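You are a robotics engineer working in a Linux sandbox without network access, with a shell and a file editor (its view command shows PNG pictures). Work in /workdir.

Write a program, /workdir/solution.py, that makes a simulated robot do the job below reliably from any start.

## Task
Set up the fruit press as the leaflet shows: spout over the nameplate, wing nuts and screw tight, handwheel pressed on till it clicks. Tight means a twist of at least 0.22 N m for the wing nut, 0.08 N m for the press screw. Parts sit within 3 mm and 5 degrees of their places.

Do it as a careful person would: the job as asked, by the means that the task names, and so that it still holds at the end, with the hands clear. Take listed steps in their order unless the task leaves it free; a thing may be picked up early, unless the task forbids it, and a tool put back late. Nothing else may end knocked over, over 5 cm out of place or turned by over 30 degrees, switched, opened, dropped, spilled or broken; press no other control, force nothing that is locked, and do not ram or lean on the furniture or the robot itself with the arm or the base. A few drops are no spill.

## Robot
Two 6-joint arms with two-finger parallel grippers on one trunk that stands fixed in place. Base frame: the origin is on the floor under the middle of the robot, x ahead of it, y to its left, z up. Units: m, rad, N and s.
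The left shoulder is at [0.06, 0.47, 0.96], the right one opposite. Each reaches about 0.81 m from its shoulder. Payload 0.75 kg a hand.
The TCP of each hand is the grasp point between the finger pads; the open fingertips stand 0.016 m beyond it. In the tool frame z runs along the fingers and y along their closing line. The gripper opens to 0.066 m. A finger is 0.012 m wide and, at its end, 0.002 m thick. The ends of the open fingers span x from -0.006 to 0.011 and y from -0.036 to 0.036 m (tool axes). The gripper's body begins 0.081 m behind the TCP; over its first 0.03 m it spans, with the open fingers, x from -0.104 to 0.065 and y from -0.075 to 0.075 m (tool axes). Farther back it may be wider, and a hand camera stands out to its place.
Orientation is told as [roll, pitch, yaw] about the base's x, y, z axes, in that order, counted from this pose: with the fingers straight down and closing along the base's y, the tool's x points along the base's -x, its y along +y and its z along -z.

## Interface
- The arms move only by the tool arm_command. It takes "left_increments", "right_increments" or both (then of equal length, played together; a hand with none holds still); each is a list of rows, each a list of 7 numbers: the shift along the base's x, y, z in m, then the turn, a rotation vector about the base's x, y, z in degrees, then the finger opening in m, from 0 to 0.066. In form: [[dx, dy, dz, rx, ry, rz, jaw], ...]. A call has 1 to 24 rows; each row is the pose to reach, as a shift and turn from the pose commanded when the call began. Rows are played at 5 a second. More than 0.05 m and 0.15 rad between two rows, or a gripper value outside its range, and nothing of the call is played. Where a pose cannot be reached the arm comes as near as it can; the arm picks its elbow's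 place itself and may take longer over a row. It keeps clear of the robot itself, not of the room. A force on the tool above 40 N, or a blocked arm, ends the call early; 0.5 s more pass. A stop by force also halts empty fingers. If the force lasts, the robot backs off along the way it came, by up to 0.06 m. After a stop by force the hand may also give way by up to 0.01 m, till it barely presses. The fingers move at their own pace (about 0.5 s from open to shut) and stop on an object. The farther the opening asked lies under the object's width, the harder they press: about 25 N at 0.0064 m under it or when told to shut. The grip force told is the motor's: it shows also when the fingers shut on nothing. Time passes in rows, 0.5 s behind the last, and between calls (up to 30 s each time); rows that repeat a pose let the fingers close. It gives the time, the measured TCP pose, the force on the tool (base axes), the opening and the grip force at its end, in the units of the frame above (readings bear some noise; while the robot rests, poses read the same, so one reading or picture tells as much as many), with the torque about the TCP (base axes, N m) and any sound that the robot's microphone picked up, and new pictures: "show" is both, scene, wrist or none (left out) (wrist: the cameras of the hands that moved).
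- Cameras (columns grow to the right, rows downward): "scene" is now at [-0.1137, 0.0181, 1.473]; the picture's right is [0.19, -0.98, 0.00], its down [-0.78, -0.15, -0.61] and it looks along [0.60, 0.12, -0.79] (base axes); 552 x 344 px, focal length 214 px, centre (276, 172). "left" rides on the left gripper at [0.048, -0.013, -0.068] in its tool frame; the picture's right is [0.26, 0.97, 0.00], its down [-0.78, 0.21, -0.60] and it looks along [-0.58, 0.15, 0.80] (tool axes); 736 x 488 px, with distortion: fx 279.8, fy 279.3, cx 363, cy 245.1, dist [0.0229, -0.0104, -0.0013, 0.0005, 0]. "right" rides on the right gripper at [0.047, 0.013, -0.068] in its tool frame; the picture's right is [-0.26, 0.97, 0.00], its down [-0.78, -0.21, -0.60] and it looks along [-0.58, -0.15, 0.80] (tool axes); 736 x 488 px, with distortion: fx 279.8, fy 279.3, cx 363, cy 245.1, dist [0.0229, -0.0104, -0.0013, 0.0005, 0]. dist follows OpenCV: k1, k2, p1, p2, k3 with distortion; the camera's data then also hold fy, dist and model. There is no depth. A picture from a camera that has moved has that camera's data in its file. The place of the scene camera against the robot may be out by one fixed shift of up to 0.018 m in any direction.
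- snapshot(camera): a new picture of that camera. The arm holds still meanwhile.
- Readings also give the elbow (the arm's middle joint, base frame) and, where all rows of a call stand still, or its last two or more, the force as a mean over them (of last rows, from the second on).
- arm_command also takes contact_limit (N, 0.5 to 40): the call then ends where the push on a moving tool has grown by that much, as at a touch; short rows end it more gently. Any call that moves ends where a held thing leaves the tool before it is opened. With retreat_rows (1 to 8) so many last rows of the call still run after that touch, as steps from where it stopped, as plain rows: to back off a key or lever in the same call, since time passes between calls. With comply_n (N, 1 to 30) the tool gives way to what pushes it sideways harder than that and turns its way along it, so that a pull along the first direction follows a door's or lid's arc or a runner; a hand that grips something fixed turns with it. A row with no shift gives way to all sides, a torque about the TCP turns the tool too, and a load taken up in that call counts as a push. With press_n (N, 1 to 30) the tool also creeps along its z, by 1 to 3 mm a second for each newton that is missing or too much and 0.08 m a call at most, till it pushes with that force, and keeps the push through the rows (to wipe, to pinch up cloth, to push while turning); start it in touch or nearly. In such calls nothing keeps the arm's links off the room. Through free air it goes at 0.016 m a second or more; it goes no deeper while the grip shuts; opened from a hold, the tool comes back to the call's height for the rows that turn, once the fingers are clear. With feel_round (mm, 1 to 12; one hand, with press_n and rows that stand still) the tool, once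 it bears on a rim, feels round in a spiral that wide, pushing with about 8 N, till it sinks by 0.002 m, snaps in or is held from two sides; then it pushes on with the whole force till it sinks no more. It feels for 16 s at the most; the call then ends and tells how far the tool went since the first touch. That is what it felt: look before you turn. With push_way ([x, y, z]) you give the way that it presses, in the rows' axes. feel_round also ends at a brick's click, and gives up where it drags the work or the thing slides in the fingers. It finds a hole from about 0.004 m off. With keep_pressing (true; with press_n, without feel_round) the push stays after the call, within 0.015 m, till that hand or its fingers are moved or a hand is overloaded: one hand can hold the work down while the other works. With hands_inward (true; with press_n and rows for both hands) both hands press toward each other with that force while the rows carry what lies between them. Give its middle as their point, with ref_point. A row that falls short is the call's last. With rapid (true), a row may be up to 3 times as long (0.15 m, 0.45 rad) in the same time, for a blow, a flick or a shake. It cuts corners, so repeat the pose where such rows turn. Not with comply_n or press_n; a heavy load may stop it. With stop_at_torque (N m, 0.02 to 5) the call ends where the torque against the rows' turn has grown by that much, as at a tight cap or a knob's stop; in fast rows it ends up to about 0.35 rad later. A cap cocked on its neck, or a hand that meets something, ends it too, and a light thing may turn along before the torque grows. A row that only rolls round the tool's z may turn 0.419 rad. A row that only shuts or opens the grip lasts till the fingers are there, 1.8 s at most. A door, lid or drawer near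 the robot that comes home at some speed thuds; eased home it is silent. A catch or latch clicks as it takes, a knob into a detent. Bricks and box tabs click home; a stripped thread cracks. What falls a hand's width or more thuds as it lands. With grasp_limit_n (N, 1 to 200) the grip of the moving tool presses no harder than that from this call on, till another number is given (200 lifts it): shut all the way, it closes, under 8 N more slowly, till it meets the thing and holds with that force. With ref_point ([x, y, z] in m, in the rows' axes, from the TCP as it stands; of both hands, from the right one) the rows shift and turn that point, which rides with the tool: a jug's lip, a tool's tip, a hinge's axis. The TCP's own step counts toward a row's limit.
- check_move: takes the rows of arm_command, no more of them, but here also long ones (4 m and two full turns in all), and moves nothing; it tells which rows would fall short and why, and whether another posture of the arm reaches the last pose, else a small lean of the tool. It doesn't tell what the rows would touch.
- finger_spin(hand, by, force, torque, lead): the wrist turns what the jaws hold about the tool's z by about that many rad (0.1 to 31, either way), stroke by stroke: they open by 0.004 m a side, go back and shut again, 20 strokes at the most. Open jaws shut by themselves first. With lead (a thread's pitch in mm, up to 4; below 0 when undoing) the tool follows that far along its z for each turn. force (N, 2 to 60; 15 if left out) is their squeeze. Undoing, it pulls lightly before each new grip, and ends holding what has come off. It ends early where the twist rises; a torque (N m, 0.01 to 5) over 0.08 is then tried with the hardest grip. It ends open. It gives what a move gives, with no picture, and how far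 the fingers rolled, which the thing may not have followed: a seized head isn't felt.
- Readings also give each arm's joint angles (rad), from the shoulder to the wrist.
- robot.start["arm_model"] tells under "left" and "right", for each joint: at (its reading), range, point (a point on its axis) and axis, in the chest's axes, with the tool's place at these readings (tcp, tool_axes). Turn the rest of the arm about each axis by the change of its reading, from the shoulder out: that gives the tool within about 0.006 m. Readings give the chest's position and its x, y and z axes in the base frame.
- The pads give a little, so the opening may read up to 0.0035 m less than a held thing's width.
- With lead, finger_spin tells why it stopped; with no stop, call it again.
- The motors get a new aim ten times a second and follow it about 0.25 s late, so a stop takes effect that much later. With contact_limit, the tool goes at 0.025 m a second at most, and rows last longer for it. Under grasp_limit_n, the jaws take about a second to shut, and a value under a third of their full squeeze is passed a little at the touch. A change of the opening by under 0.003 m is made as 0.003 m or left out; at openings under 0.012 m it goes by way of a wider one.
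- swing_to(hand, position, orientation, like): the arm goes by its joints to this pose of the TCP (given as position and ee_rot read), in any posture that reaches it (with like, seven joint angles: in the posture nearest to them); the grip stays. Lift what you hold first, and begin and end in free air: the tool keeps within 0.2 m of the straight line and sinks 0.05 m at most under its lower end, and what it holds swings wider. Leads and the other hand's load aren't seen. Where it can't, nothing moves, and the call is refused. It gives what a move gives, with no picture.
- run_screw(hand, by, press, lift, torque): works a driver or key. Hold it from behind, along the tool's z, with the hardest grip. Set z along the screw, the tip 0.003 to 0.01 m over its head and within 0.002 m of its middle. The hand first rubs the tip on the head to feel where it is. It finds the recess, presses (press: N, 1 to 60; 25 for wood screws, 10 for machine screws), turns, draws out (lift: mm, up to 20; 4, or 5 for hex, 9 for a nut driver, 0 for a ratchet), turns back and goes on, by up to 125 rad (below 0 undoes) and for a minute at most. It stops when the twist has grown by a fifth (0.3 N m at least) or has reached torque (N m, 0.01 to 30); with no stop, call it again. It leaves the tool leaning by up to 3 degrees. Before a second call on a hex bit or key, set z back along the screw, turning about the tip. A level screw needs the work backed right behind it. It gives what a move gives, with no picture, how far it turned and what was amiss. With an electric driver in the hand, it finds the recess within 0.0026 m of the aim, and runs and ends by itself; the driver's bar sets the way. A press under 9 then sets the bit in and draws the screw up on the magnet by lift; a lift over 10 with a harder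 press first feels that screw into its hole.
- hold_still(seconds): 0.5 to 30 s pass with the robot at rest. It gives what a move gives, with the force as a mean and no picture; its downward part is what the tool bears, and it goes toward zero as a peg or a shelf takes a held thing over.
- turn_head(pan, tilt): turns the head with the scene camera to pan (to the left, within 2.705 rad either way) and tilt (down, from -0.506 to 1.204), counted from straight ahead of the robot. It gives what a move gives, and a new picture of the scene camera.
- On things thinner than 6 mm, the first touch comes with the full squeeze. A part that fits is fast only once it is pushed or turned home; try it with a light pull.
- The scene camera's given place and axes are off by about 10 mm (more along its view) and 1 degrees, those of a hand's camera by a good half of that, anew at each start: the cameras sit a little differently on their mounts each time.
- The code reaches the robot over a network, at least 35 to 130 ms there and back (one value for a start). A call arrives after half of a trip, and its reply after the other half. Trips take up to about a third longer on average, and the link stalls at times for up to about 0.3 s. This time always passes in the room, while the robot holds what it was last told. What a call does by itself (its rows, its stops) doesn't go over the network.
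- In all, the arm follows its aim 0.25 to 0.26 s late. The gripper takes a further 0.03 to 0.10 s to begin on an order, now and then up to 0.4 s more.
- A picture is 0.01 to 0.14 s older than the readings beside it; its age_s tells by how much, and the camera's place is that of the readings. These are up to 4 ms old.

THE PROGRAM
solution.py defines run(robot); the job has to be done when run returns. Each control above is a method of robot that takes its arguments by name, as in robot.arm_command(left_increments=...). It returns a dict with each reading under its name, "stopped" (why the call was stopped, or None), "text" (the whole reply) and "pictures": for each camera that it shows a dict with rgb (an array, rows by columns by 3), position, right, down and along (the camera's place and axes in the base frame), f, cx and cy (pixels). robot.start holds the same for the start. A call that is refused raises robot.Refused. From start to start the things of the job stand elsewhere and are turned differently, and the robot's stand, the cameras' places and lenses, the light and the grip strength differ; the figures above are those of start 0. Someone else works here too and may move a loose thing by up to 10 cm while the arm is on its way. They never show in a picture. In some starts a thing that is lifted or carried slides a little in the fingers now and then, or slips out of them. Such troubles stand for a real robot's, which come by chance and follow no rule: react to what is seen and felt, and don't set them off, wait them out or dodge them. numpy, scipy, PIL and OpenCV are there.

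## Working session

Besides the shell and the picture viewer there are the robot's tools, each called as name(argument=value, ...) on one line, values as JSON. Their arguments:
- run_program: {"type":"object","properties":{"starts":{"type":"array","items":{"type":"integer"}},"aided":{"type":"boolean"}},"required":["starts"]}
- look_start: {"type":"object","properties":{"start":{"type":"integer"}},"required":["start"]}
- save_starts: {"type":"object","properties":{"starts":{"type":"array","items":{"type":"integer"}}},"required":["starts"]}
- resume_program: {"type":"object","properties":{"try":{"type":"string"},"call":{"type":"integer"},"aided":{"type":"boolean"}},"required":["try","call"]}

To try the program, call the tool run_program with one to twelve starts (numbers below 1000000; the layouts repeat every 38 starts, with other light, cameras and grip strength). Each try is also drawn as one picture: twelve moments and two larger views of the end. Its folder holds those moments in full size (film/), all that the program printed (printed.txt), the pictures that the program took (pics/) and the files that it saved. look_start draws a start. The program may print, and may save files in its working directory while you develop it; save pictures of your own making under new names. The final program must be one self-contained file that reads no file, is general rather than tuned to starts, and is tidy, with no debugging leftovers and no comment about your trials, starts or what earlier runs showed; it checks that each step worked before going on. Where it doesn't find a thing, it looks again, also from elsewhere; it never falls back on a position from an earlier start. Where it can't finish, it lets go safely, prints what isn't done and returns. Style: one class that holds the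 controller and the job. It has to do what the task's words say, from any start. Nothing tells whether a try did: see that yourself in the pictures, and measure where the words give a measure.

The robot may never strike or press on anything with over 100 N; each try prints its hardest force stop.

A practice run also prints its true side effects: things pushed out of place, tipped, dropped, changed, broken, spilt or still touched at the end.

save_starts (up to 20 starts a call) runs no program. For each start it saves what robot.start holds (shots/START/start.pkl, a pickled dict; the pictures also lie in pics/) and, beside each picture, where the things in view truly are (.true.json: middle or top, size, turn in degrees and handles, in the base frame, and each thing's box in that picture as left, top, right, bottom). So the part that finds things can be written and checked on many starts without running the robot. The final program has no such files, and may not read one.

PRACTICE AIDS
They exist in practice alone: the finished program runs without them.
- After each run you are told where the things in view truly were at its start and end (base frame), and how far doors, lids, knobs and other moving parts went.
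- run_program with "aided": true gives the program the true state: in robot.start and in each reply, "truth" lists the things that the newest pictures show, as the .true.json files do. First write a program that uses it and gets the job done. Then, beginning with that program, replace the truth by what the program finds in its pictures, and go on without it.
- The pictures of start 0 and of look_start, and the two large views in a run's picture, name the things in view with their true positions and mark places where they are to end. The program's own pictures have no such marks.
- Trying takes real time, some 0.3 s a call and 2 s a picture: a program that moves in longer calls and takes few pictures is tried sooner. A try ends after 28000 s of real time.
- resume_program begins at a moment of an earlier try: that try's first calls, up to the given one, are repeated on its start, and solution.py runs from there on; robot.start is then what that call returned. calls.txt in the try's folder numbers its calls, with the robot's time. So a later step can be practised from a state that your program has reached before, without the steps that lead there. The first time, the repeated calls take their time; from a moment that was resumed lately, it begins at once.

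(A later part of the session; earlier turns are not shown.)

View /workdir/dev/v.png

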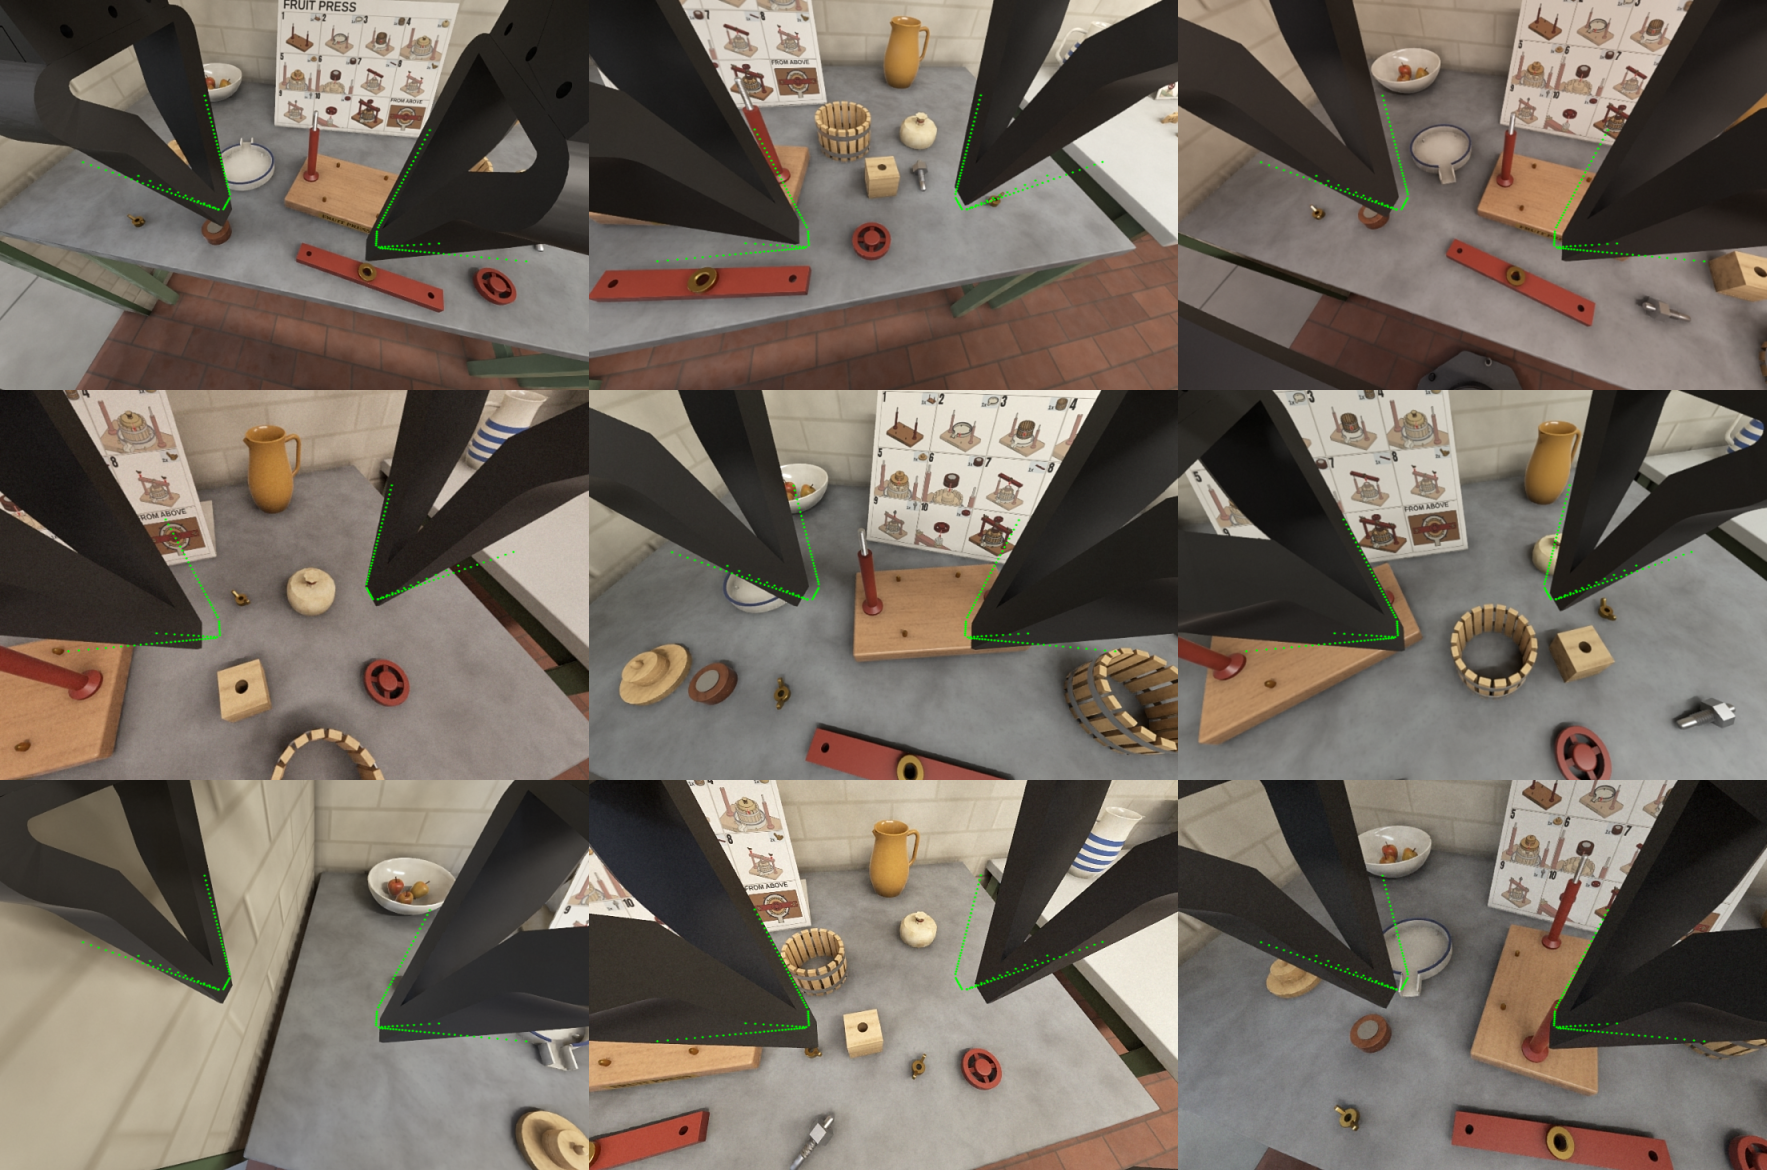

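```bash
cd /workdir; ls; ls dev runs; wc -l dev/*.py; cat solution.py | head -60
```

```text
dev
pics
runs
shots
solution.py
start0
dev:
C0.pkl
__pycache__
lay.png
lib.py
mos.py
plotlay.py
shapes0.py
t1.pkl
t1.py
t2.pkl
t2.py
t2b.pkl
t3.py
t4.py
tab.py
v.png
v2.png
v3.png
vis.py

runs:
002_start1
004_start0
005_start8
006_start8
007_start18
008_start19
   93 dev/lib.py
   16 dev/mos.py
   23 dev/plotlay.py
   24 dev/shapes0.py
   15 dev/t1.py
   22 dev/t2.py
   30 dev/t3.py
   32 dev/t4.py
   11 dev/tab.py
  150 dev/vis.py
  416 total
import sys; sys.path.insert(0,'/workdir/dev')
from lib import *
def run(robot):
    t0=time.time()
    d=Dev(robot); T=dict(d.truth); rng=np.random.default_rng(1)
    park(d,'right'); park(d,'left')
    h='right';p=np.array([.5,-.25,.97]);d.joint(h,p,tool(h,p,0.05));rec=[]
    def note(tag): rec.append((tag,d.last['clock'],ik(h,*d.cmd[h]),ik(h,*d.pose(h)),d.q(h),d.cmd[h][0],d.pose(h)[0],d.last[h+'_force'],d.last[h+'_ft_torque']))
    note('big')
    for i in range(4): d.line(h,*d.cmd[h]);note('big')
    q0=ik(h,*d.cmd[h])
    for j in range(6):
        for a in [.3,.6,.9,1.2,1.5,1.2,.9,.6,.3,0,-.3,-.6,-.9,-1.2,-1.5,-1.2,-.9,-.6,-.3,0]:
            q=q0.copy();q[j]+=np.radians(a);d.play(h,[fk(h,q)]);note(j)
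    pickle.dump(rec,open('rec.pkl','wb'))
    # the hands seen by each other
    p=np.array([.35,-.12,1.0])
    for tilt,spin in((0,0),(0,1.57),(0,-1.57),(0,2.9)):
        d.joint('right',p,tool('right',p,tilt,spin,az=np.pi/2-.3),hold=2)
        if spin==0:
            pl=np.array([.35,.15,1.0]);d.joint('left',pl,tool('left',pl,1.15,0,az=-np.pi/2),hold=3)
        d.call('snapshot',camera='left')
    park(d,'left');park(d,'right')
    for h in SH:
        p=np.array([.35,-.62*SG[h],1.05]);d.joint(h,p,tool(h,p,.5,0))
        for jaw in(.066,.05,.035,.02,.008,0): d.line(h,p,jaw=jaw,hold=3,show='wrist')
        d.line(h,p,jaw=.066,hold=2);park(d,h)
    d.save();print('time',time.time()-t0)
    c=np.array(T['press base']['centre']);a=np.radians(T['press base']['yaw']);e=np.array([np.cos(a),np.sin(a),0])
    h='right';p=c+e*.1;p[2]=.81
    R=tool(h,p,.8)
    d.joint(h,p-R[:,2]*.12+[0,0,.1],R);d.line(h,p-R[:,2]*.06);d.line(h,p,hold=2);d.line(h,p,jaw=0,hold=3)
    print(d.last['right_gripper_width'],d.last['right_force'])
    for k in range(4):
        p=p+[-.025,-.02,0];d.line(h,p,step=.008,hold=2);print(p,d.last['right_position'],d.last['right_force'])
    d.line(h,p,jaw=.066,hold=3);d.line(h,p-R[:,2]*.1)
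    park(d,h);d.call('snapshot',camera='scene')
    d.save();print('time',time.time()-t0)
```

```bash
cd /workdir; cat dev/lib.py; cat dev/vis.py
```

```text
import numpy as np, pickle, json, cv2, time
from scipy.spatial.transform import Rotation as Rot
np.set_printoptions(precision=4,suppress=True,linewidth=170)
SH={'left':np.array([.06,.47,.96]),'right':np.array([.06,-.47,.96])}
SG={'left':-1,'right':1}
LO=np.array([-3.054,-1.815,0.25,-3.054,-1.83,-3.054]);HI=np.array([3.054,1.2217,3.1,3.054,2.199,3.054])
L1=np.hypot(.06,.3);A1=np.arctan2(.06,.3);L2=.3;L3=.1997
def Rx(a): c,s=np.cos(a),np.sin(a);return np.array([[1,0,0],[0,c,-s],[0,s,c]])
def Ry(a): c,s=np.cos(a),np.sin(a);return np.array([[c,0,s],[0,1,0],[-s,0,c]])
def Rz(a): c,s=np.cos(a),np.sin(a);return np.array([[c,-s,0],[s,c,0],[0,0,1]])
DOWN=Ry(np.pi)
def rv(R): return Rot.from_matrix(R).as_rotvec()
def ex(v): return Rot.from_rotvec(v).as_matrix()
def unit(v): v=np.asarray(v,float);return v/np.linalg.norm(v)
def fk(h,q):
    s=SG[h];W=Rz(s*q[0])
    wc=SH[h]+W@(Ry(q[1])@[.06,0,.3]+Ry(q[1]+q[2])@[0,0,.3])
    R=W@Ry(q[1]+q[2])@Rz(s*q[3])@Ry(q[4])@Rz(s*q[5])
    return wc+L3*R[:,2],R
def ik(h,p,R,flip=False):
    s=SG[h];w=p-L3*R[:,2]-SH[h];r=np.hypot(w[0],w[1]);d=np.linalg.norm(w)
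    c=(d*d-L1*L1-L2*L2)/(2*L1*L2)
    if abs(c)>1: return None
    e=np.arccos(c);a=np.arctan2(r,w[2])-np.arctan2(L2*np.sin(e),L1+L2*np.cos(e))
    q0=np.arctan2(w[1],w[0]);q1=a-A1;q2=e+A1
    M=(Rz(q0)@Ry(q1+q2)).T@R
    sg=-1 if flip else 1
    q4=sg*np.arccos(np.clip(M[2,2],-1,1));q3=np.arctan2(sg*M[1,2],sg*M[0,2]);q5=np.arctan2(sg*M[2,1],-sg*M[2,0])
    q=np.array([s*q0,q1,q2,s*q3,q4,s*q5])
    return q if np.all(q>=LO) and np.all(q<=HI) else None
def six(a): return np.array([a[0],a[1],a[3],a[4],a[5],a[6]])
def tool(h,p,tilt,spin=0,az=None):
    "tool leaning outward by tilt along azimuth az (default: away from the shoulder), spun about own z"
    if az is None: az=np.arctan2(p[1]-SH[h][1],p[0]-SH[h][0])
    return Rz(az)@Ry(-tilt)@DOWN@Rz(spin)
CAMP={'left':np.array([.048,-.013,-.068]),'right':np.array([.047,.013,-.068])}
class Dev:
    def __init__(s,robot):
        s.r=robot;s.last=robot.start;s.log=[];s.jaw={h:.066 for h in SH};s.n=0
        s.cmd={h:s.pose(h) for h in SH};s.truth={};s.take(robot.start,'start',{})
    def take(s,r,name,kw):
        for t in r.get('truth',[]) or []:
            if isinstance(t,dict): s.truth[t['name']+('L' if t['name']=='wing nut' and t['centre'][1]>0 else '')]=t
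        for c,p in (r.get('pictures') or {}).items(): cv2.imwrite(f'im{s.n:03d}_{c}.png',p['rgb'][:,:,::-1])
        s.log.append((s.n,name,kw,{k:v for k,v in r.items() if k!='pictures'},{c:{a:b for a,b in p.items() if a!='rgb'} for c,p in (r.get('pictures') or {}).items()},{h:(p.copy(),R.copy()) for h,(p,R) in s.cmd.items()}))
    def call(s,name,**kw):
        r=getattr(s.r,name)(**kw);s.n+=1
        if 'left_position' in r: s.last=r
        s.take(r,name,kw);return r
    def save(s): pickle.dump(s.log,open('log.pkl','wb'))
    def pose(s,h): return np.array(s.last[h+'_position']),Rot.from_euler('xyz',s.last[h+'_ee_rot']).as_matrix()@DOWN
    def q(s,h): return six(s.last[h+'_joint angles'])
    def play(s,h,poses,jaw=None,show='none',**kw):
        if jaw is not None: s.jaw[h]=jaw
        for i in range(0,len(poses),24):
            p0,R0=s.cmd[h];ch=poses[i:i+24]
            rows=[[*map(float,p-p0),*map(float,np.degrees(rv(R@R0.T))),s.jaw[h]] for p,R in ch]
            s.cmd[h]=ch[-1]
            r=s.call('arm_command',**{h+'_increments':rows},show=show if i+24>=len(poses) else 'none',**kw)
            if r['stopped']:
                print('STOP',h,r['stopped']);s.cmd[h]=s.pose(h);break
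        return r
    def line(s,h,p,R=None,step=.03,astep=.1,hold=0,**kw):
        p0,R0=s.cmd[h];R=R0 if R is None else R;p=np.array(p,float);w=rv(R@R0.T)
        n=int(max(1,np.ceil(np.linalg.norm(p-p0)/step),np.ceil(np.linalg.norm(w)/astep)))
        return s.play(h,[(p0+(p-p0)*t,ex(w*t)@R0) for t in list(np.arange(1,n+1)/n)+[1]*hold],**kw)
    def joint(s,h,p,R,hold=0,**kw):
        q0=ik(h,*s.cmd[h]);q0=s.q(h) if q0 is None else q0;q1=ik(h,np.array(p,float),R)
        if q1 is None: print('unreachable',h,p);return None
        n=1
        while True:
            P=[fk(h,q0+(q1-q0)*t) for t in np.arange(n+1)/n];P[0]=s.cmd[h]
            if all(np.linalg.norm(a[0]-b[0])<.04 and np.linalg.norm(rv(a[1]@b[1].T))<.13 for a,b in zip(P,P[1:])): break
            n+=1
            if n>200: print('no path');return None
        return s.play(h,P[1:]+[P[-1]]*hold,**kw)
    def view(s,h,target,dist,tilt,spin=0,az=None,off=.2,**kw):
        R=tool(h,target,tilt,spin,az)
        d=unit([-np.sin(off),-CAMP[h][1]*8,np.cos(off)])
        p=np.array(target)-R@(CAMP[h]+d*dist)
        return s.joint(h,p,R,hold=2,show='wrist',**kw)
def vpose(h,target,dist,tilt,spin=0,az=None,off=.2):
    R=tool(h,target,tilt,spin,az)
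    d=unit([-np.sin(off),-CAMP[h][1]*8,np.cos(off)])
    return np.array(target)-R@(CAMP[h]+d*dist),R

def up(d,h,z=1.05):
    p,R=d.cmd[h]
    for k in np.arange(0,1,.1):
        q=p+k*.3*unit(np.r_[SH[h][:2]-p[:2],0]); q[2]=max(p[2],z)
        if ik(h,q,R) is not None: return d.line(h,q)
def park(d,h):
    up(d,h); p=np.array([.3,.5*-SG[h],1.08]); d.joint(h,p,tool(h,p,0.2))
from lib import *
import cv2
def frame(R=None,p=(0,0,0)):
    T=np.eye(4)
    if R is not None: T[:3,:3]=R
    T[:3,3]=p;return T
def inv(T): return frame(T[:3,:3].T,-T[:3,:3].T@T[:3,3])
def apply(T,P): return np.asarray(P)@T[:3,:3].T+T[:3,3]
def step(x): return frame(ex(x[3:6]),x[:3])
def diff(T): return np.r_[T[:3,3],rv(T[:3,:3])]
from scipy.spatial import ConvexHull
I4=np.eye(4)
def at(x,y,z=0,yaw=0): return frame(Rz(yaw),(x,y,z))
class Shape:
    def __init__(s): s.P=[np.zeros((0,3))];s.D=[np.zeros((0,3))];s.cones=[];s.solids=[]
    def line(s,a,b,n,T=I4):
        a,b=apply(T,[a,b]);t=(np.arange(n)+1)/(n+1)
        s.P.append(a+t[:,None]*(b-a));s.D.append(np.tile(unit(b-a),(n,1)))
    def ring(s,r,z,n,T=I4,arc=(0,2*np.pi)):
        a=arc[0]+(np.arange(n)+.5)/n*(arc[1]-arc[0]);c,sn=np.cos(a),np.sin(a)
        s.P.append(apply(T,np.c_[r*c,r*sn,z+0*a]));s.D.append(np.c_[-sn,c,0*a]@T[:3,:3].T)
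    def hull(s,pts,T=I4):
        e=ConvexHull(apply(T,pts)).equations;_,i=np.unique(e.round(5),axis=0,return_index=True);s.solids.append(e[i]*[1,1,1,-1])
    def cone(s,r0,z0,r1,z1,n,T=I4,solid=True):
        if n: s.cones.append((r0,z0,r1,z1,T,n))
        a=np.arange(16)*np.pi/8
        if solid: s.hull(np.vstack([np.c_[r*np.cos(a),r*np.sin(a),z+0*a] for r,z in((r0,z0),(r1,z1))]),T)
    def prism(s,o,z0,z1,top=0,bottom=0,side=0,T=I4):
        s.hull([[*p,z] for p in o for z in(z0,z1)],T)
        for k,(a,b) in enumerate(zip(o,np.roll(o,-1,0))):
            pick=lambda n:n[k] if np.ndim(n) else n
            s.line([*a,z1],[*b,z1],pick(top),T);s.line([*a,z0],[*b,z0],pick(bottom),T);s.line([*a,z0],[*a,z1],pick(side),T)
    def done(s):
        s.P=np.vstack(s.P);s.D=np.vstack(s.D)
        s.S=np.vstack(s.solids).astype(np.float32);s.first=np.cumsum([0]+[len(x) for x in s.solids[:-1]]);return s
    def hides(s,P,eye,margin=-.0002):
        N=s.S[:,:3];a=P.astype(np.float32)@N.T-s.S[:,3]-np.float32(margin);b=(eye-P).astype(np.float32)@N.T
        t=-a/np.where(np.abs(b)<1e-9,1e-9,b)
        lo=np.maximum.reduceat(np.where(b<0,t,0),s.first,1);hi=np.minimum.reduceat(np.where(b>=0,t,1),s.first,1)
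        return (np.maximum(lo,0)<np.minimum(hi,1)).any(1)
    def contour(s,eye):
        P,D=[s.P],[s.D]
        for r0,z0,r1,z1,T,n in s.cones:
            e=(eye-T[:3,3])@T[:3,:3];k=(r1-r0)/(z1-z0);c=(r0+k*(e[2]-z0))/max(np.hypot(e[0],e[1]),1e-9)
            for sg in(1,-1):
                a=np.arctan2(e[1],e[0])+sg*np.arccos(np.clip(c,-1,1));u=np.array([np.cos(a),np.sin(a)])
                A,B=apply(T,[[*(r0*u),z0],[*(r1*u),z1]]);t=(np.arange(n)+1)/(n+1)
                P.append(A+t[:,None]*(B-A)+(0 if abs(c)<1 else np.nan));D.append(np.tile(unit(B-A),(n,1)))
        return np.vstack(P),np.vstack(D)
class View:
    def __init__(s,pic,rgb=None):
        s.rgb=pic['rgb'] if rgb is None else rgb
        s.f=np.array([pic['f'],pic.get('fy',pic['f'])]);s.c=np.array([pic['cx'],pic['cy']]);s.k=np.array(pic.get('dist',np.zeros(5)))
        U,_,V=np.linalg.svd(np.array([pic['right'],pic['down'],pic['along']]).T);s.T=frame(U@V,pic['position'])
        im=s.rgb.astype(np.float32);R,G,B=cv2.split(im)
        s.F=cv2.GaussianBlur(cv2.merge([(R+G+B)/3,(R-G)*1.2,((R+G)/2-B)*1.2]),(0,0),.6)
        s.free=np.ones(im.shape[:2],np.uint8)
    def proj(s,C):
        z=np.maximum(C[...,2],1e-4);x=C[...,0]/z;y=C[...,1]/z;r=np.minimum(x*x+y*y,3.);k=s.k;g=1+r*(k[0]+r*(k[1]+r*k[4]))
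        return np.stack([x*g+2*k[2]*x*y+k[3]*(r+2*x*x),y*g+k[2]*(r+2*y*y)+2*k[3]*x*y],-1)*s.f+s.c
    def ray(s,uv):
        K=np.array([[s.f[0],0,s.c[0]],[0,s.f[1],s.c[1]],[0,0,1]])
        x=cv2.undistortPoints(np.array(uv,float).reshape(-1,1,2),K,s.k.astype(float)).reshape(-1,2);return np.c_[x,np.ones(len(x))]
    def at(s,im,uv): return cv2.remap(im,uv[...,0].astype(np.float32),uv[...,1].astype(np.float32),cv2.INTER_LINEAR,borderMode=cv2.BORDER_REPLICATE)
    def outline(s,shape,M,others=()):
        "M: shape->camera. returns indices, local points, pixels, normals"
        eye=inv(M)[:3,3];P,D=shape.contour(eye);i=np.flatnonzero(np.isfinite(P[:,0]));C=apply(M,P[i]);uv=s.proj(C)
        H,W=s.free.shape;ok=(C[:,2]>.01)&(uv[:,0]>3)&(uv[:,0]<W-4)&(uv[:,1]>3)&(uv[:,1]<H-4);i=i[ok];uv=uv[ok]
        ok=s.free[uv[:,1].round().astype(int),uv[:,0].round().astype(int)]>0;i=i[ok]
        i=i[~shape.hides(P[i],eye)]
        for o,Mo in others:
            X=inv(Mo);i=i[~o.hides(apply(X@M,P[i]),X[:3,3],.0007)]
        uv=s.proj(apply(M,P[i]));t=s.proj(apply(M,P[i]+D[i]*1e-4))-uv;t/=np.linalg.norm(t,axis=1)[:,None]+1e-12
        return i,P[i],uv,np.c_[-t[:,1],t[:,0]]
    def edges(s,uv,n,reach):
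        o=np.arange(-reach-1,reach+1.01,.5);t=np.c_[n[:,1],-n[:,0]]
        X=uv[:,None]+o[None,:,None]*n[:,None]
        prof=sum(s.at(s.F,X+k*t[:,None]) for k in(-1,0,1))/3
        g=np.linalg.norm(prof[:,2:]-prof[:,:-2],axis=2);o=o[1:-1]
        m=g[:,1:-1];peak=(m>=g[:,:-2])&(m>g[:,2:])
        sc=peak*np.minimum(m,20+.2*m)*np.exp(-.5*(o[1:-1]/(.7*reach))**2);j=sc.argmax(1);r=np.arange(len(j))
        a,b,c=g[r,j],g[r,j+1],g[r,j+2]
        return o[j+1]+.25*(a-c)/np.minimum(a-2*b+c,-1e-6)*peak[r,j],b*peak[r,j]
def refine(v,shape,M,reaches=(8,6,4,3,2,2),sig=np.array([.02]*3+[.1]*3),others=(),M0=None):
    M0=M if M0 is None else M0
    for L in reaches:
        i,P,uv,n=v.outline(shape,M,others)
        if len(P)<8: return M,0,None
        off,g=v.edges(uv,n,L);tg=uv+off[:,None]*n;w0=np.clip((g-2)/8,0,1)
        for _ in range(4):
            u=v.proj(apply(M,P));r=((tg-u)*n).sum(1)
            J=np.stack([((v.proj(apply(M@step(e*1e-5),P))-u)*n).sum(1)/1e-5 for e in np.eye(6)],1)
            w=w0/(1+(r/(.22*L))**2)**2 if _ else w0/(1+(r/(.5*L))**2)
            H=(J.T*w)@J+np.diag(1/sig**2);M=M@step(np.linalg.solve(H,(J.T*w)@r-diff(inv(M0)@M)/sig**2))
    r=((tg-v.proj(apply(M,P)))*n).sum(1)
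    return M,float(np.mean(w0*(np.abs(r)<.8))),(i,tg,n,w,r,H)
def shift_search(v,shape,M,R,others=(),stride=2):
    i,P,uv,n=v.outline(shape,M,others)
    if len(P)<8: return M,0
    k=max(1,len(P)//250);uv=uv[::k];n=n[::k]
    if not hasattr(v,'G'):
        F=cv2.GaussianBlur(v.F,(0,0),1.);gx=cv2.Sobel(F,-1,1,0)/8;gy=cv2.Sobel(F,-1,0,1)/8
        a,b,c=(gx*gx).sum(2),(gx*gy).sum(2),(gy*gy).sum(2);v.G=np.dstack([a-c,2*b])/(a+c+25)[...,None]*v.free[...,None]
    d=np.mgrid[-R:R+1:stride,-R:R+1:stride].reshape(2,-1).T
    g=v.at(v.G,uv[None]+d[:,None]);sc=(g*np.c_[n[:,0]**2-n[:,1]**2,2*n[:,0]*n[:,1]]).sum(2).mean(1);j=sc.argmax()
    c=uv.mean(0);a,b=v.ray([c,c+d[j]]);a,b=unit(a),unit(b)
    return frame(ex(np.cross(a,b)))@M,sc[j]
def draw(v,items,scale=2,box=None):
    im=cv2.resize(v.rgb[:,:,::-1],None,fx=scale,fy=scale,interpolation=cv2.INTER_CUBIC);U=[]
    for sh,M in items:
        i,P,uv,n=v.outline(sh,M);U.append(uv)
        for u in uv: cv2.circle(im,tuple(((u+.5)*scale*8-4).astype(int)),6,(0,255,0),-1,cv2.LINE_AA,3)
    if box:
        U=np.vstack(U)
        c=((U.min(0)+U.max(0))/2*scale).astype(int) if len(U) else np.array([300,200])
        im=cv2.getRectSubPix(im,box,tuple(map(float,c)))
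    return im
def load(run):
    L=pickle.load(open(f'/workdir/runs/{run}/log.pkl','rb'));out=[]
    for n,name,kw,r,pics,cmd in L:
        for c,p in pics.items():
            v=View(p,cv2.imread(f'/workdir/runs/{run}/im{n:03d}_{c}.png')[:,:,::-1].copy());v.n=n;v.cam=c;v.r=r;v.cmd=cmd
            if c!='scene':
                v.q=six(r[c+'_joint angles']);v.tool=frame(Rot.from_euler('xyz',r[c+'_ee_rot']).as_matrix()@DOWN,r[c+'_position']);v.jaw=r[c+'_gripper_width']
            out.append(v)
    return out,L
def rect(a,b): return [(-a,-b),(a,-b),(a,b),(-a,b)]

def bundle(make,d,free,views,Ms,rounds=(6,4,3,3,2,2),sig=np.array([.02]*3+[.1]*3),ds=.004,priors=None):
    d=dict(d);Ms=list(Ms)
    for L in rounds:
        cache={};A=np.eye(len(free))/ds**2;b=np.zeros(len(free));Q=[];back=[]
        for j,v in enumerate(views):
            ar=getattr(v,'args',())
            if ar not in cache: cache[ar]=make(d,*ar),[make({**d,k:d[k]+2e-5},*ar) for k in free]
            sh,alt=cache[ar];M0=priors[j] if priors else None
            Ms[j],q,info=refine(v,sh,Ms[j],(L,L),sig,M0=M0);M=Ms[j];Q.append(q);pr=diff(inv(M0)@M)/sig**2 if priors else 0
            if info is None: continue
            i,tg,n,w,r,H=info;eye=inv(M)[:3,3];P=np.nan_to_num(sh.contour(eye)[0][i]);u=v.proj(apply(M,P));r=((tg-u)*n).sum(1)
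            J=np.stack([((v.proj(apply(M@step(e*1e-5),P))-u)*n).sum(1)/1e-5 for e in np.eye(6)],1)
            K=np.stack([((v.proj(apply(M,np.nan_to_num(a.contour(eye)[0][i])))-u)*n).sum(1)/2e-5 for a in alt],1);K[np.abs(K)>1e5]=0
            Hi=np.linalg.inv((J.T*w)@J+np.diag(1/sig**2));C=(K.T*w)@J
            A+=(K.T*w)@K-C@Hi@C.T;g=(J.T*w)@r-pr;b+=(K.T*w)@r-C@Hi@g;back.append((j,Hi,C,g))
        x=np.linalg.solve(A,b)
        for j,Hi,C,g in back: Ms[j]=Ms[j]@step(Hi@(g-C.T@x))
        for k,dx in zip(free,x): d[k]+=dx
    print('q',np.round(Q,2).mean().round(3),' '.join(f'{k}={d[k]*1e3:.2f}±{e*1e3*.4:.2f}' for k,e in zip(free,np.sqrt(np.diag(np.linalg.inv(A))))))
    return d,Ms,Q
def darkmask(v):
    dark=(cv2.GaussianBlur(v.rgb.max(2),(0,0),1.5)<62).astype(np.uint8);v.free=1-cv2.dilate(cv2.morphologyEx(dark,cv2.MORPH_OPEN,np.ones((9,9))),np.ones((7,7)))
```

```bash
cd /workdir; cat dev/shapes0.py dev/t4.py dev/mos.py dev/t3.py; ls shots/0 shots/0/pics; cat shots/0/pics/*scene.true.json | head -c 3500
```

```text
from vis import *
BASE=dict(a=.13,b=.08,t=.024,rr=.004,px=.1,pr=.009,ph=.152,sr=.004,sh=.186,fr=.016,f1=.004,f2=.011,kx=.053,ky=.053,kr=.004,kh=.005,kt=.011,kr2=.002)
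def base(d):
    s=Shape();a,b,t,r=d['a'],d['b'],d['t'],d['rr']
    pts=[[i*(a-r+r*np.cos(u)),j*(b-r+r*np.cos(u)),z] for i in(-1,1) for j in(-1,1) for u in(0,np.pi/4,np.pi/2) for z in(t-r+r*np.sin(u),r-r*np.sin(u))]
    s.hull(pts)
    for k in(-1,1):
        for z in(r,t-r):
            s.cone(r,-a+r,r,a-r,40 if z>r else 20,frame(Ry(np.pi/2),(0,k*(b-r),z)),False);s.cone(r,-b+r,r,b-r,26 if z>r else 13,frame(Rx(np.pi/2),(k*(a-r),0,z)),False)
        T=at(k*d['px'],0);s.cone(d['pr'],t+d['f2'],d['pr'],d['ph'],30,T);s.ring(d['pr'],d['ph'],20,T)
        s.cone(d['sr'],d['ph'],d['sr'],d['sh'],12,T);s.ring(d['sr'],d['sh'],12,T);s.ring(d['sr'],d['ph'],10,T)
        s.cone(d['fr'],t,d['fr'],t+d['f1'],0,T);s.cone(d['fr'],t+d['f1'],d['pr'],t+d['f2'],3,T);s.ring(d['fr'],t+d['f1'],24,T);s.ring(d['fr'],t,24,T)
        for j in(-1,1):
            T=at(k*d['kx'],j*d['ky'],t);s.cone(d['kr'],0,d['kr'],d['kh'],2,T);s.ring(d['kr'],0,10,T);s.cone(d['kr'],d['kh'],d['kr2'],d['kt'],2,T)
    return s.done()
FING=dict(zt=.016,xa=.005,xb=-.003,y0=0.,t0=.0008,xa2=.0235,xb2=-.0125,xa3=.0235,y2=.002,y3=.016)
def fingers(d,jaw):
    s=Shape();zt=d['zt'];zb=zt-.045
    for k in(-1,1):
        y=lambda v:k*(jaw/2+v)
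        A,B,A1,B1=[d['xa'],y(d['y0']),zt],[d['xb'],y(d['y0']),zt],[d['xa'],y(d['y0']+d['t0']),zt],[d['xb'],y(d['y0']+d['t0']),zt]
        A2,B2,A3,B3=[d['xa2'],y(d['y2']),zb],[d['xb2'],y(d['y2']),zb],[d['xa3'],y(d['y3']),zb],[d['xb2'],y(d['y3']),zb]
        s.hull([A,B,A1,B1,A2,B2,A3,B3]);s.line(A,B,8);s.line(B,B2,30);s.line(A1,A3,30);s.line(A,A2,12)
    return s.done()
import sys;sys.path.insert(0,'/workdir/dev')
from shapes0 import *;from mos import *
V=[]
for s in range(40):
    st=pickle.load(open(f'/workdir/shots/{s}/start.pkl','rb'))
    for h in SH:
        v=View(st['pictures'][h]);v.cam=h;v.n=s;v.args=(.0659,)
        if v.rgb.mean()>30: V.append(v)
n0=len(V)
for v in load('008_start19')[0]:
    if v.n>140 and v.cam!='scene' and v.jaw>.005: v.args=(v.jaw,);V.append(v)
C0=pickle.load(open('/workdir/dev/C0.pkl','rb'));C0['left'][:3,3]=[.0475,-.0126,-.0673];C0['right'][:3,3]=[.0475,.0126,-.0673]
d=dict(FING);d.update(xa=.007,xb=-.002,xa3=.026,xa2=.026);Ms=[];sig=np.array([.004]*3+[.006]*3)
for v in V:
    sh=fingers(d,*v.args);best=[]
    for dx in np.arange(-.009,.0091,.003):
      for dz in np.arange(-.009,.0091,.003):
        best.append(shift_search(v,sh,inv(C0[v.cam])@at(dx,0,dz),0)[::-1]+(0,)) if 0 else None
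    i,P,uv,n=v.outline(sh,inv(C0[v.cam]));shift_search(v,sh,inv(C0[v.cam]),0)
    g=np.mgrid[-12:13,-12:13,-12:13].reshape(3,-1).T*.001;M=inv(C0[v.cam])
    U=v.proj(apply(M,P[::3][None]+g[:,None]));sc=(v.at(v.G,U)*np.c_[n[:,0]**2-n[:,1]**2,2*n[:,0]*n[:,1]][::3]).sum(2).mean(1)
    Ms.append(M@at(*g[sc.argmax()]))
pr=[inv(C0[v.cam]) for v in V]
d,Ms,Q=bundle(fingers,d,[k for k in d if k not in('zt',)],V,Ms,(10,8,6,4,3,2,2,2),sig,priors=pr)
print(np.round(Q,2))
E=np.array([diff(inv(C0[v.cam])@inv(M)) for v,M in zip(V,Ms)])
for h in SH:
    m=[i for i in range(n0) if V[i].cam==h and Q[i]>.6];print(h,(E[m,:3].mean(0)*1e3).round(1),np.degrees(E[m,3:].mean(0)).round(2),(E[m,:3].std(0)*1e3).round(1),np.degrees(E[m,3:].std(0)).round(2))
for i,v in enumerate(V):
    if i>=n0 or v.n in(18,19): print(v.n,v.cam,v.args,round(Q[i],2),(E[i,:3]*1e3).round(1),np.degrees(E[i,3:]).round(2))
pickle.dump((d,C0),open('/workdir/dev/fing.pkl','wb'))
mosaic([draw(v,[(fingers(d,*v.args),M)],2,(900,500)) for v,M in zip(V,Ms)][-12::3],'/workdir/dev/v.png',2)
import sys,cv2,numpy as np,glob,os
def mosaic(files,out,cols=3,crop=None,scale=1,rot=True):
    ims=[]
    for f in files:
        im=cv2.imread(f) if isinstance(f,str) else f
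        if crop: im=im[crop[1]:crop[3],crop[0]:crop[2]]
        if rot: im=cv2.rotate(im,cv2.ROTATE_180)
        im=cv2.resize(im,None,fx=scale,fy=scale,interpolation=cv2.INTER_CUBIC if scale>1 else cv2.INTER_AREA)
        if isinstance(f,str): cv2.putText(im,os.path.basename(f)[:-4],(3,14),0,.5,(0,255,255),1)
        ims.append(im)
    H=max(i.shape[0] for i in ims);W=max(i.shape[1] for i in ims)
    ims=[cv2.copyMakeBorder(i,0,H-i.shape[0],0,W-i.shape[1],cv2.BORDER_CONSTANT) for i in ims]
    while len(ims)%cols: ims.append(ims[0]*0)
    cv2.imwrite(out,np.vstack([np.hstack(ims[i:i+cols]) for i in range(0,len(ims),cols)]))
def pics(run):
    return sorted(f for f in glob.glob(f'/workdir/runs/{run}/pics/*.png') if not os.path.basename(f).startswith('000'))
import sys;sys.path.insert(0,'/workdir/dev')
from shapes0 import *
from scipy.optimize import least_squares
V,L=load('007_start18');V=[v for v in V if v.cam!='scene' and 0<v.n<=50]
d,Ms=pickle.load(open('/workdir/dev/t2b.pkl','rb'));Ms=[M@at(0,0,-.00124) for M in Ms[:44]]
def chain(h,q):
    s=SG[h];W=Rz(s*q[0]);e=SH[h]+W@Ry(q[1])@[.06,0,.3];F=W@Ry(q[1]+q[2]);wc=e+F@[0,0,.3];F2=F@Rz(s*q[3]);R=F2@Ry(q[4])@Rz(s*q[5])
    ax=np.array([[0,0,s],W[:,1],W[:,1],s*F[:,2],F2[:,1],s*R[:,2]]);pt=np.array([SH[h],SH[h],e,wc,wc,wc]);return ax,pt,R
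def grav(h,q):
    ax,pt,R=chain(h,q);e,wc=pt[2],pt[3]
    ms=[(1,.8,.3*pt[0]+.7*e),(2,.32,.65*e+.35*wc),(3,.41,.2*e+.8*wc),(4,.12,wc+.04*R[:,2]),(5,.55,wc+.11*R[:,2]-.015*R[:,0])]
    return np.array([sum(ax[j]@np.cross(c-pt[j],[0,0,-9.81*m]) for k,m,c in ms if k>=j) for j in range(6)])
if __name__=='__main__':
  for h in('right','left'):
    vs=[(v,M) for v,M in zip(V,Ms) if v.cam==h];C0=inv(vs[0][0].tool)@vs[0][0].T
    prev={};Q=[six(x[3][h+'_joint angles']) for x in L[:52]]
    def res(x,mode):
        B=at(.426+x[0],-.032+x[1],.74,np.radians(-95)+x[2]);out=[]
        for v,M in vs:
            q=ik(h,v.tool[:3,3],v.tool[:3,:3]);g=grav(h,q);dr=np.sign(Q[v.n]-Q[v.n-1])
            qt=q+x[9:15]+('g' in mode)*x[15:21]*g+('b' in mode)*x[21:27]*dr+('s' in mode)*x[27:33]*np.tanh(g/.03)+('k' in mode)*x[33:39]*q
            p,R=fk(h,qt);Tt=B@inv(M)@inv(C0@step(x[3:9]));e=diff(inv(frame(R,p))@Tt);out.append(np.r_[e[:3]/.0005,e[3:]/.002])
        return np.r_[np.ravel(out),x[:2]/.0004,x[2]/.005,x[3:6]/.005,x[6:9]/.01,x[9:15]/.03,x[15:21]/.03,x[21:]/.02]
    for mode in('','g','gb','gs','gbs','gbk'):
        r=least_squares(res,np.zeros(39),args=(mode,));x=r.x;e=r.fun[:6*len(vs)].reshape(-1,6)
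        print(h,mode,'rms mm',(e[:,:3].std(0)*.5).round(2),'deg',np.degrees(e[:,3:].std(0)*.002).round(2))
        print('   B',(x[:2]*1e3).round(1),np.degrees(x[2]).round(2),'mount',(x[3:6]*1e3).round(1),np.degrees(x[6:9]).round(2),'off',np.degrees(x[9:15]).round(2))
        print('   ',*[f'{m} {np.degrees(x[15+6*i:21+6*i]).round(2)}' for i,m in enumerate('gbsk') if m in mode])
    print('cmd-read joint err (deg), dir');
    for v,M in vs[:10]: print(np.degrees(v.q-ik(h,*v.cmd[h])).round(2),np.sign(Q[v.n]-Q[v.n-1]),grav(h,v.q).round(2))
shots/0:
pics
start.pkl

shots/0/pics:
000_left.json
000_left.png
000_left.true.json
000_right.json
000_right.png
000_right.true.json
000_scene.json
000_scene.png
000_scene.true.json
{"time_s": 0.0, "things": [{"name": "press base", "centre": [0.58, 0.089, 0.833], "size": [0.26, 0.16, 0.186], "yaw": -100.0, "tilt": 0, "foot_top_z": [0.74, 0.926], "box": [256, 121, 321, 167]}, {"name": "juice pan", "centre": [0.633, 0.355, 0.752], "size": [0.14, 0.17, 0.024], "yaw": 106.0, "tilt": 0, "foot_top_z": [0.74, 0.764], "box": [222, 122, 252, 144]}, {"name": "slatted basket", "centre": [0.67, -0.123, 0.775], "size": [0.102, 0.102, 0.07], "yaw": -87.0, "tilt": 0, "foot_top_z": [0.74, 0.81], "box": [324, 123, 348, 149]}, {"name": "apple pulp bag", "centre": [0.675, -0.282, 0.77], "size": [0.08, 0.08, 0.06], "yaw": 57.0, "tilt": 0, "foot_top_z": [0.74, 0.8]}, {"name": "pressing plate", "centre": [0.631, 0.525, 0.763], "size": [0.083, 0.083, 0.046], "yaw": 24.0, "tilt": 0, "foot_top_z": [0.74, 0.786], "box": [196, 119, 214, 133]}, {"name": "thrust block", "centre": [0.44, 0.34, 0.753], "size": [0.05, 0.05, 0.026], "yaw": 38.0, "tilt": 0, "foot_top_z": [0.74, 0.766], "box": [220, 154, 233, 166]}, {"name": "press beam", "centre": [0.412, 0.063, 0.752],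 "size": [0.236, 0.032, 0.024], "yaw": -98.0, "tilt": 0, "foot_top_z": [0.74, 0.764], "box": [260, 165, 317, 188]}, {"name": "wing nut", "centre": [0.43, 0.501, 0.75], "size": [0.041, 0.018, 0.02], "yaw": -102.0, "tilt": 0, "foot_top_z": [0.74, 0.76]}, {"name": "wing nut", "centre": [0.482, -0.371, 0.75], "size": [0.041, 0.018, 0.02], "yaw": -67.0, "tilt": 0, "foot_top_z": [0.74, 0.76], "box": [391, 178, 400, 183]}, {"name": "press screw", "centre": [0.555, -0.255, 0.751], "size": [0.025, 0.029, 0.067], "yaw": 173.0, "tilt": 79, "foot_top_z": [0.732, 0.77]}, {"name": "handwheel", "centre": [0.436, -0.142, 0.75], "size": [0.054, 0.054, 0.02], "yaw": 169.0, "tilt": 0, "foot_top_z": [0.74, 0.76], "box": [331, 173, 345, 186]}, {"name": "screw holder", "centre": [0.546, -0.175, 0.765], "size": [0.05, 0.05, 0.05], "yaw": -90.0, "tilt": 0, "foot_top_z": [0.74, 0.79], "box": [340, 150, 355, 168]}]}
```

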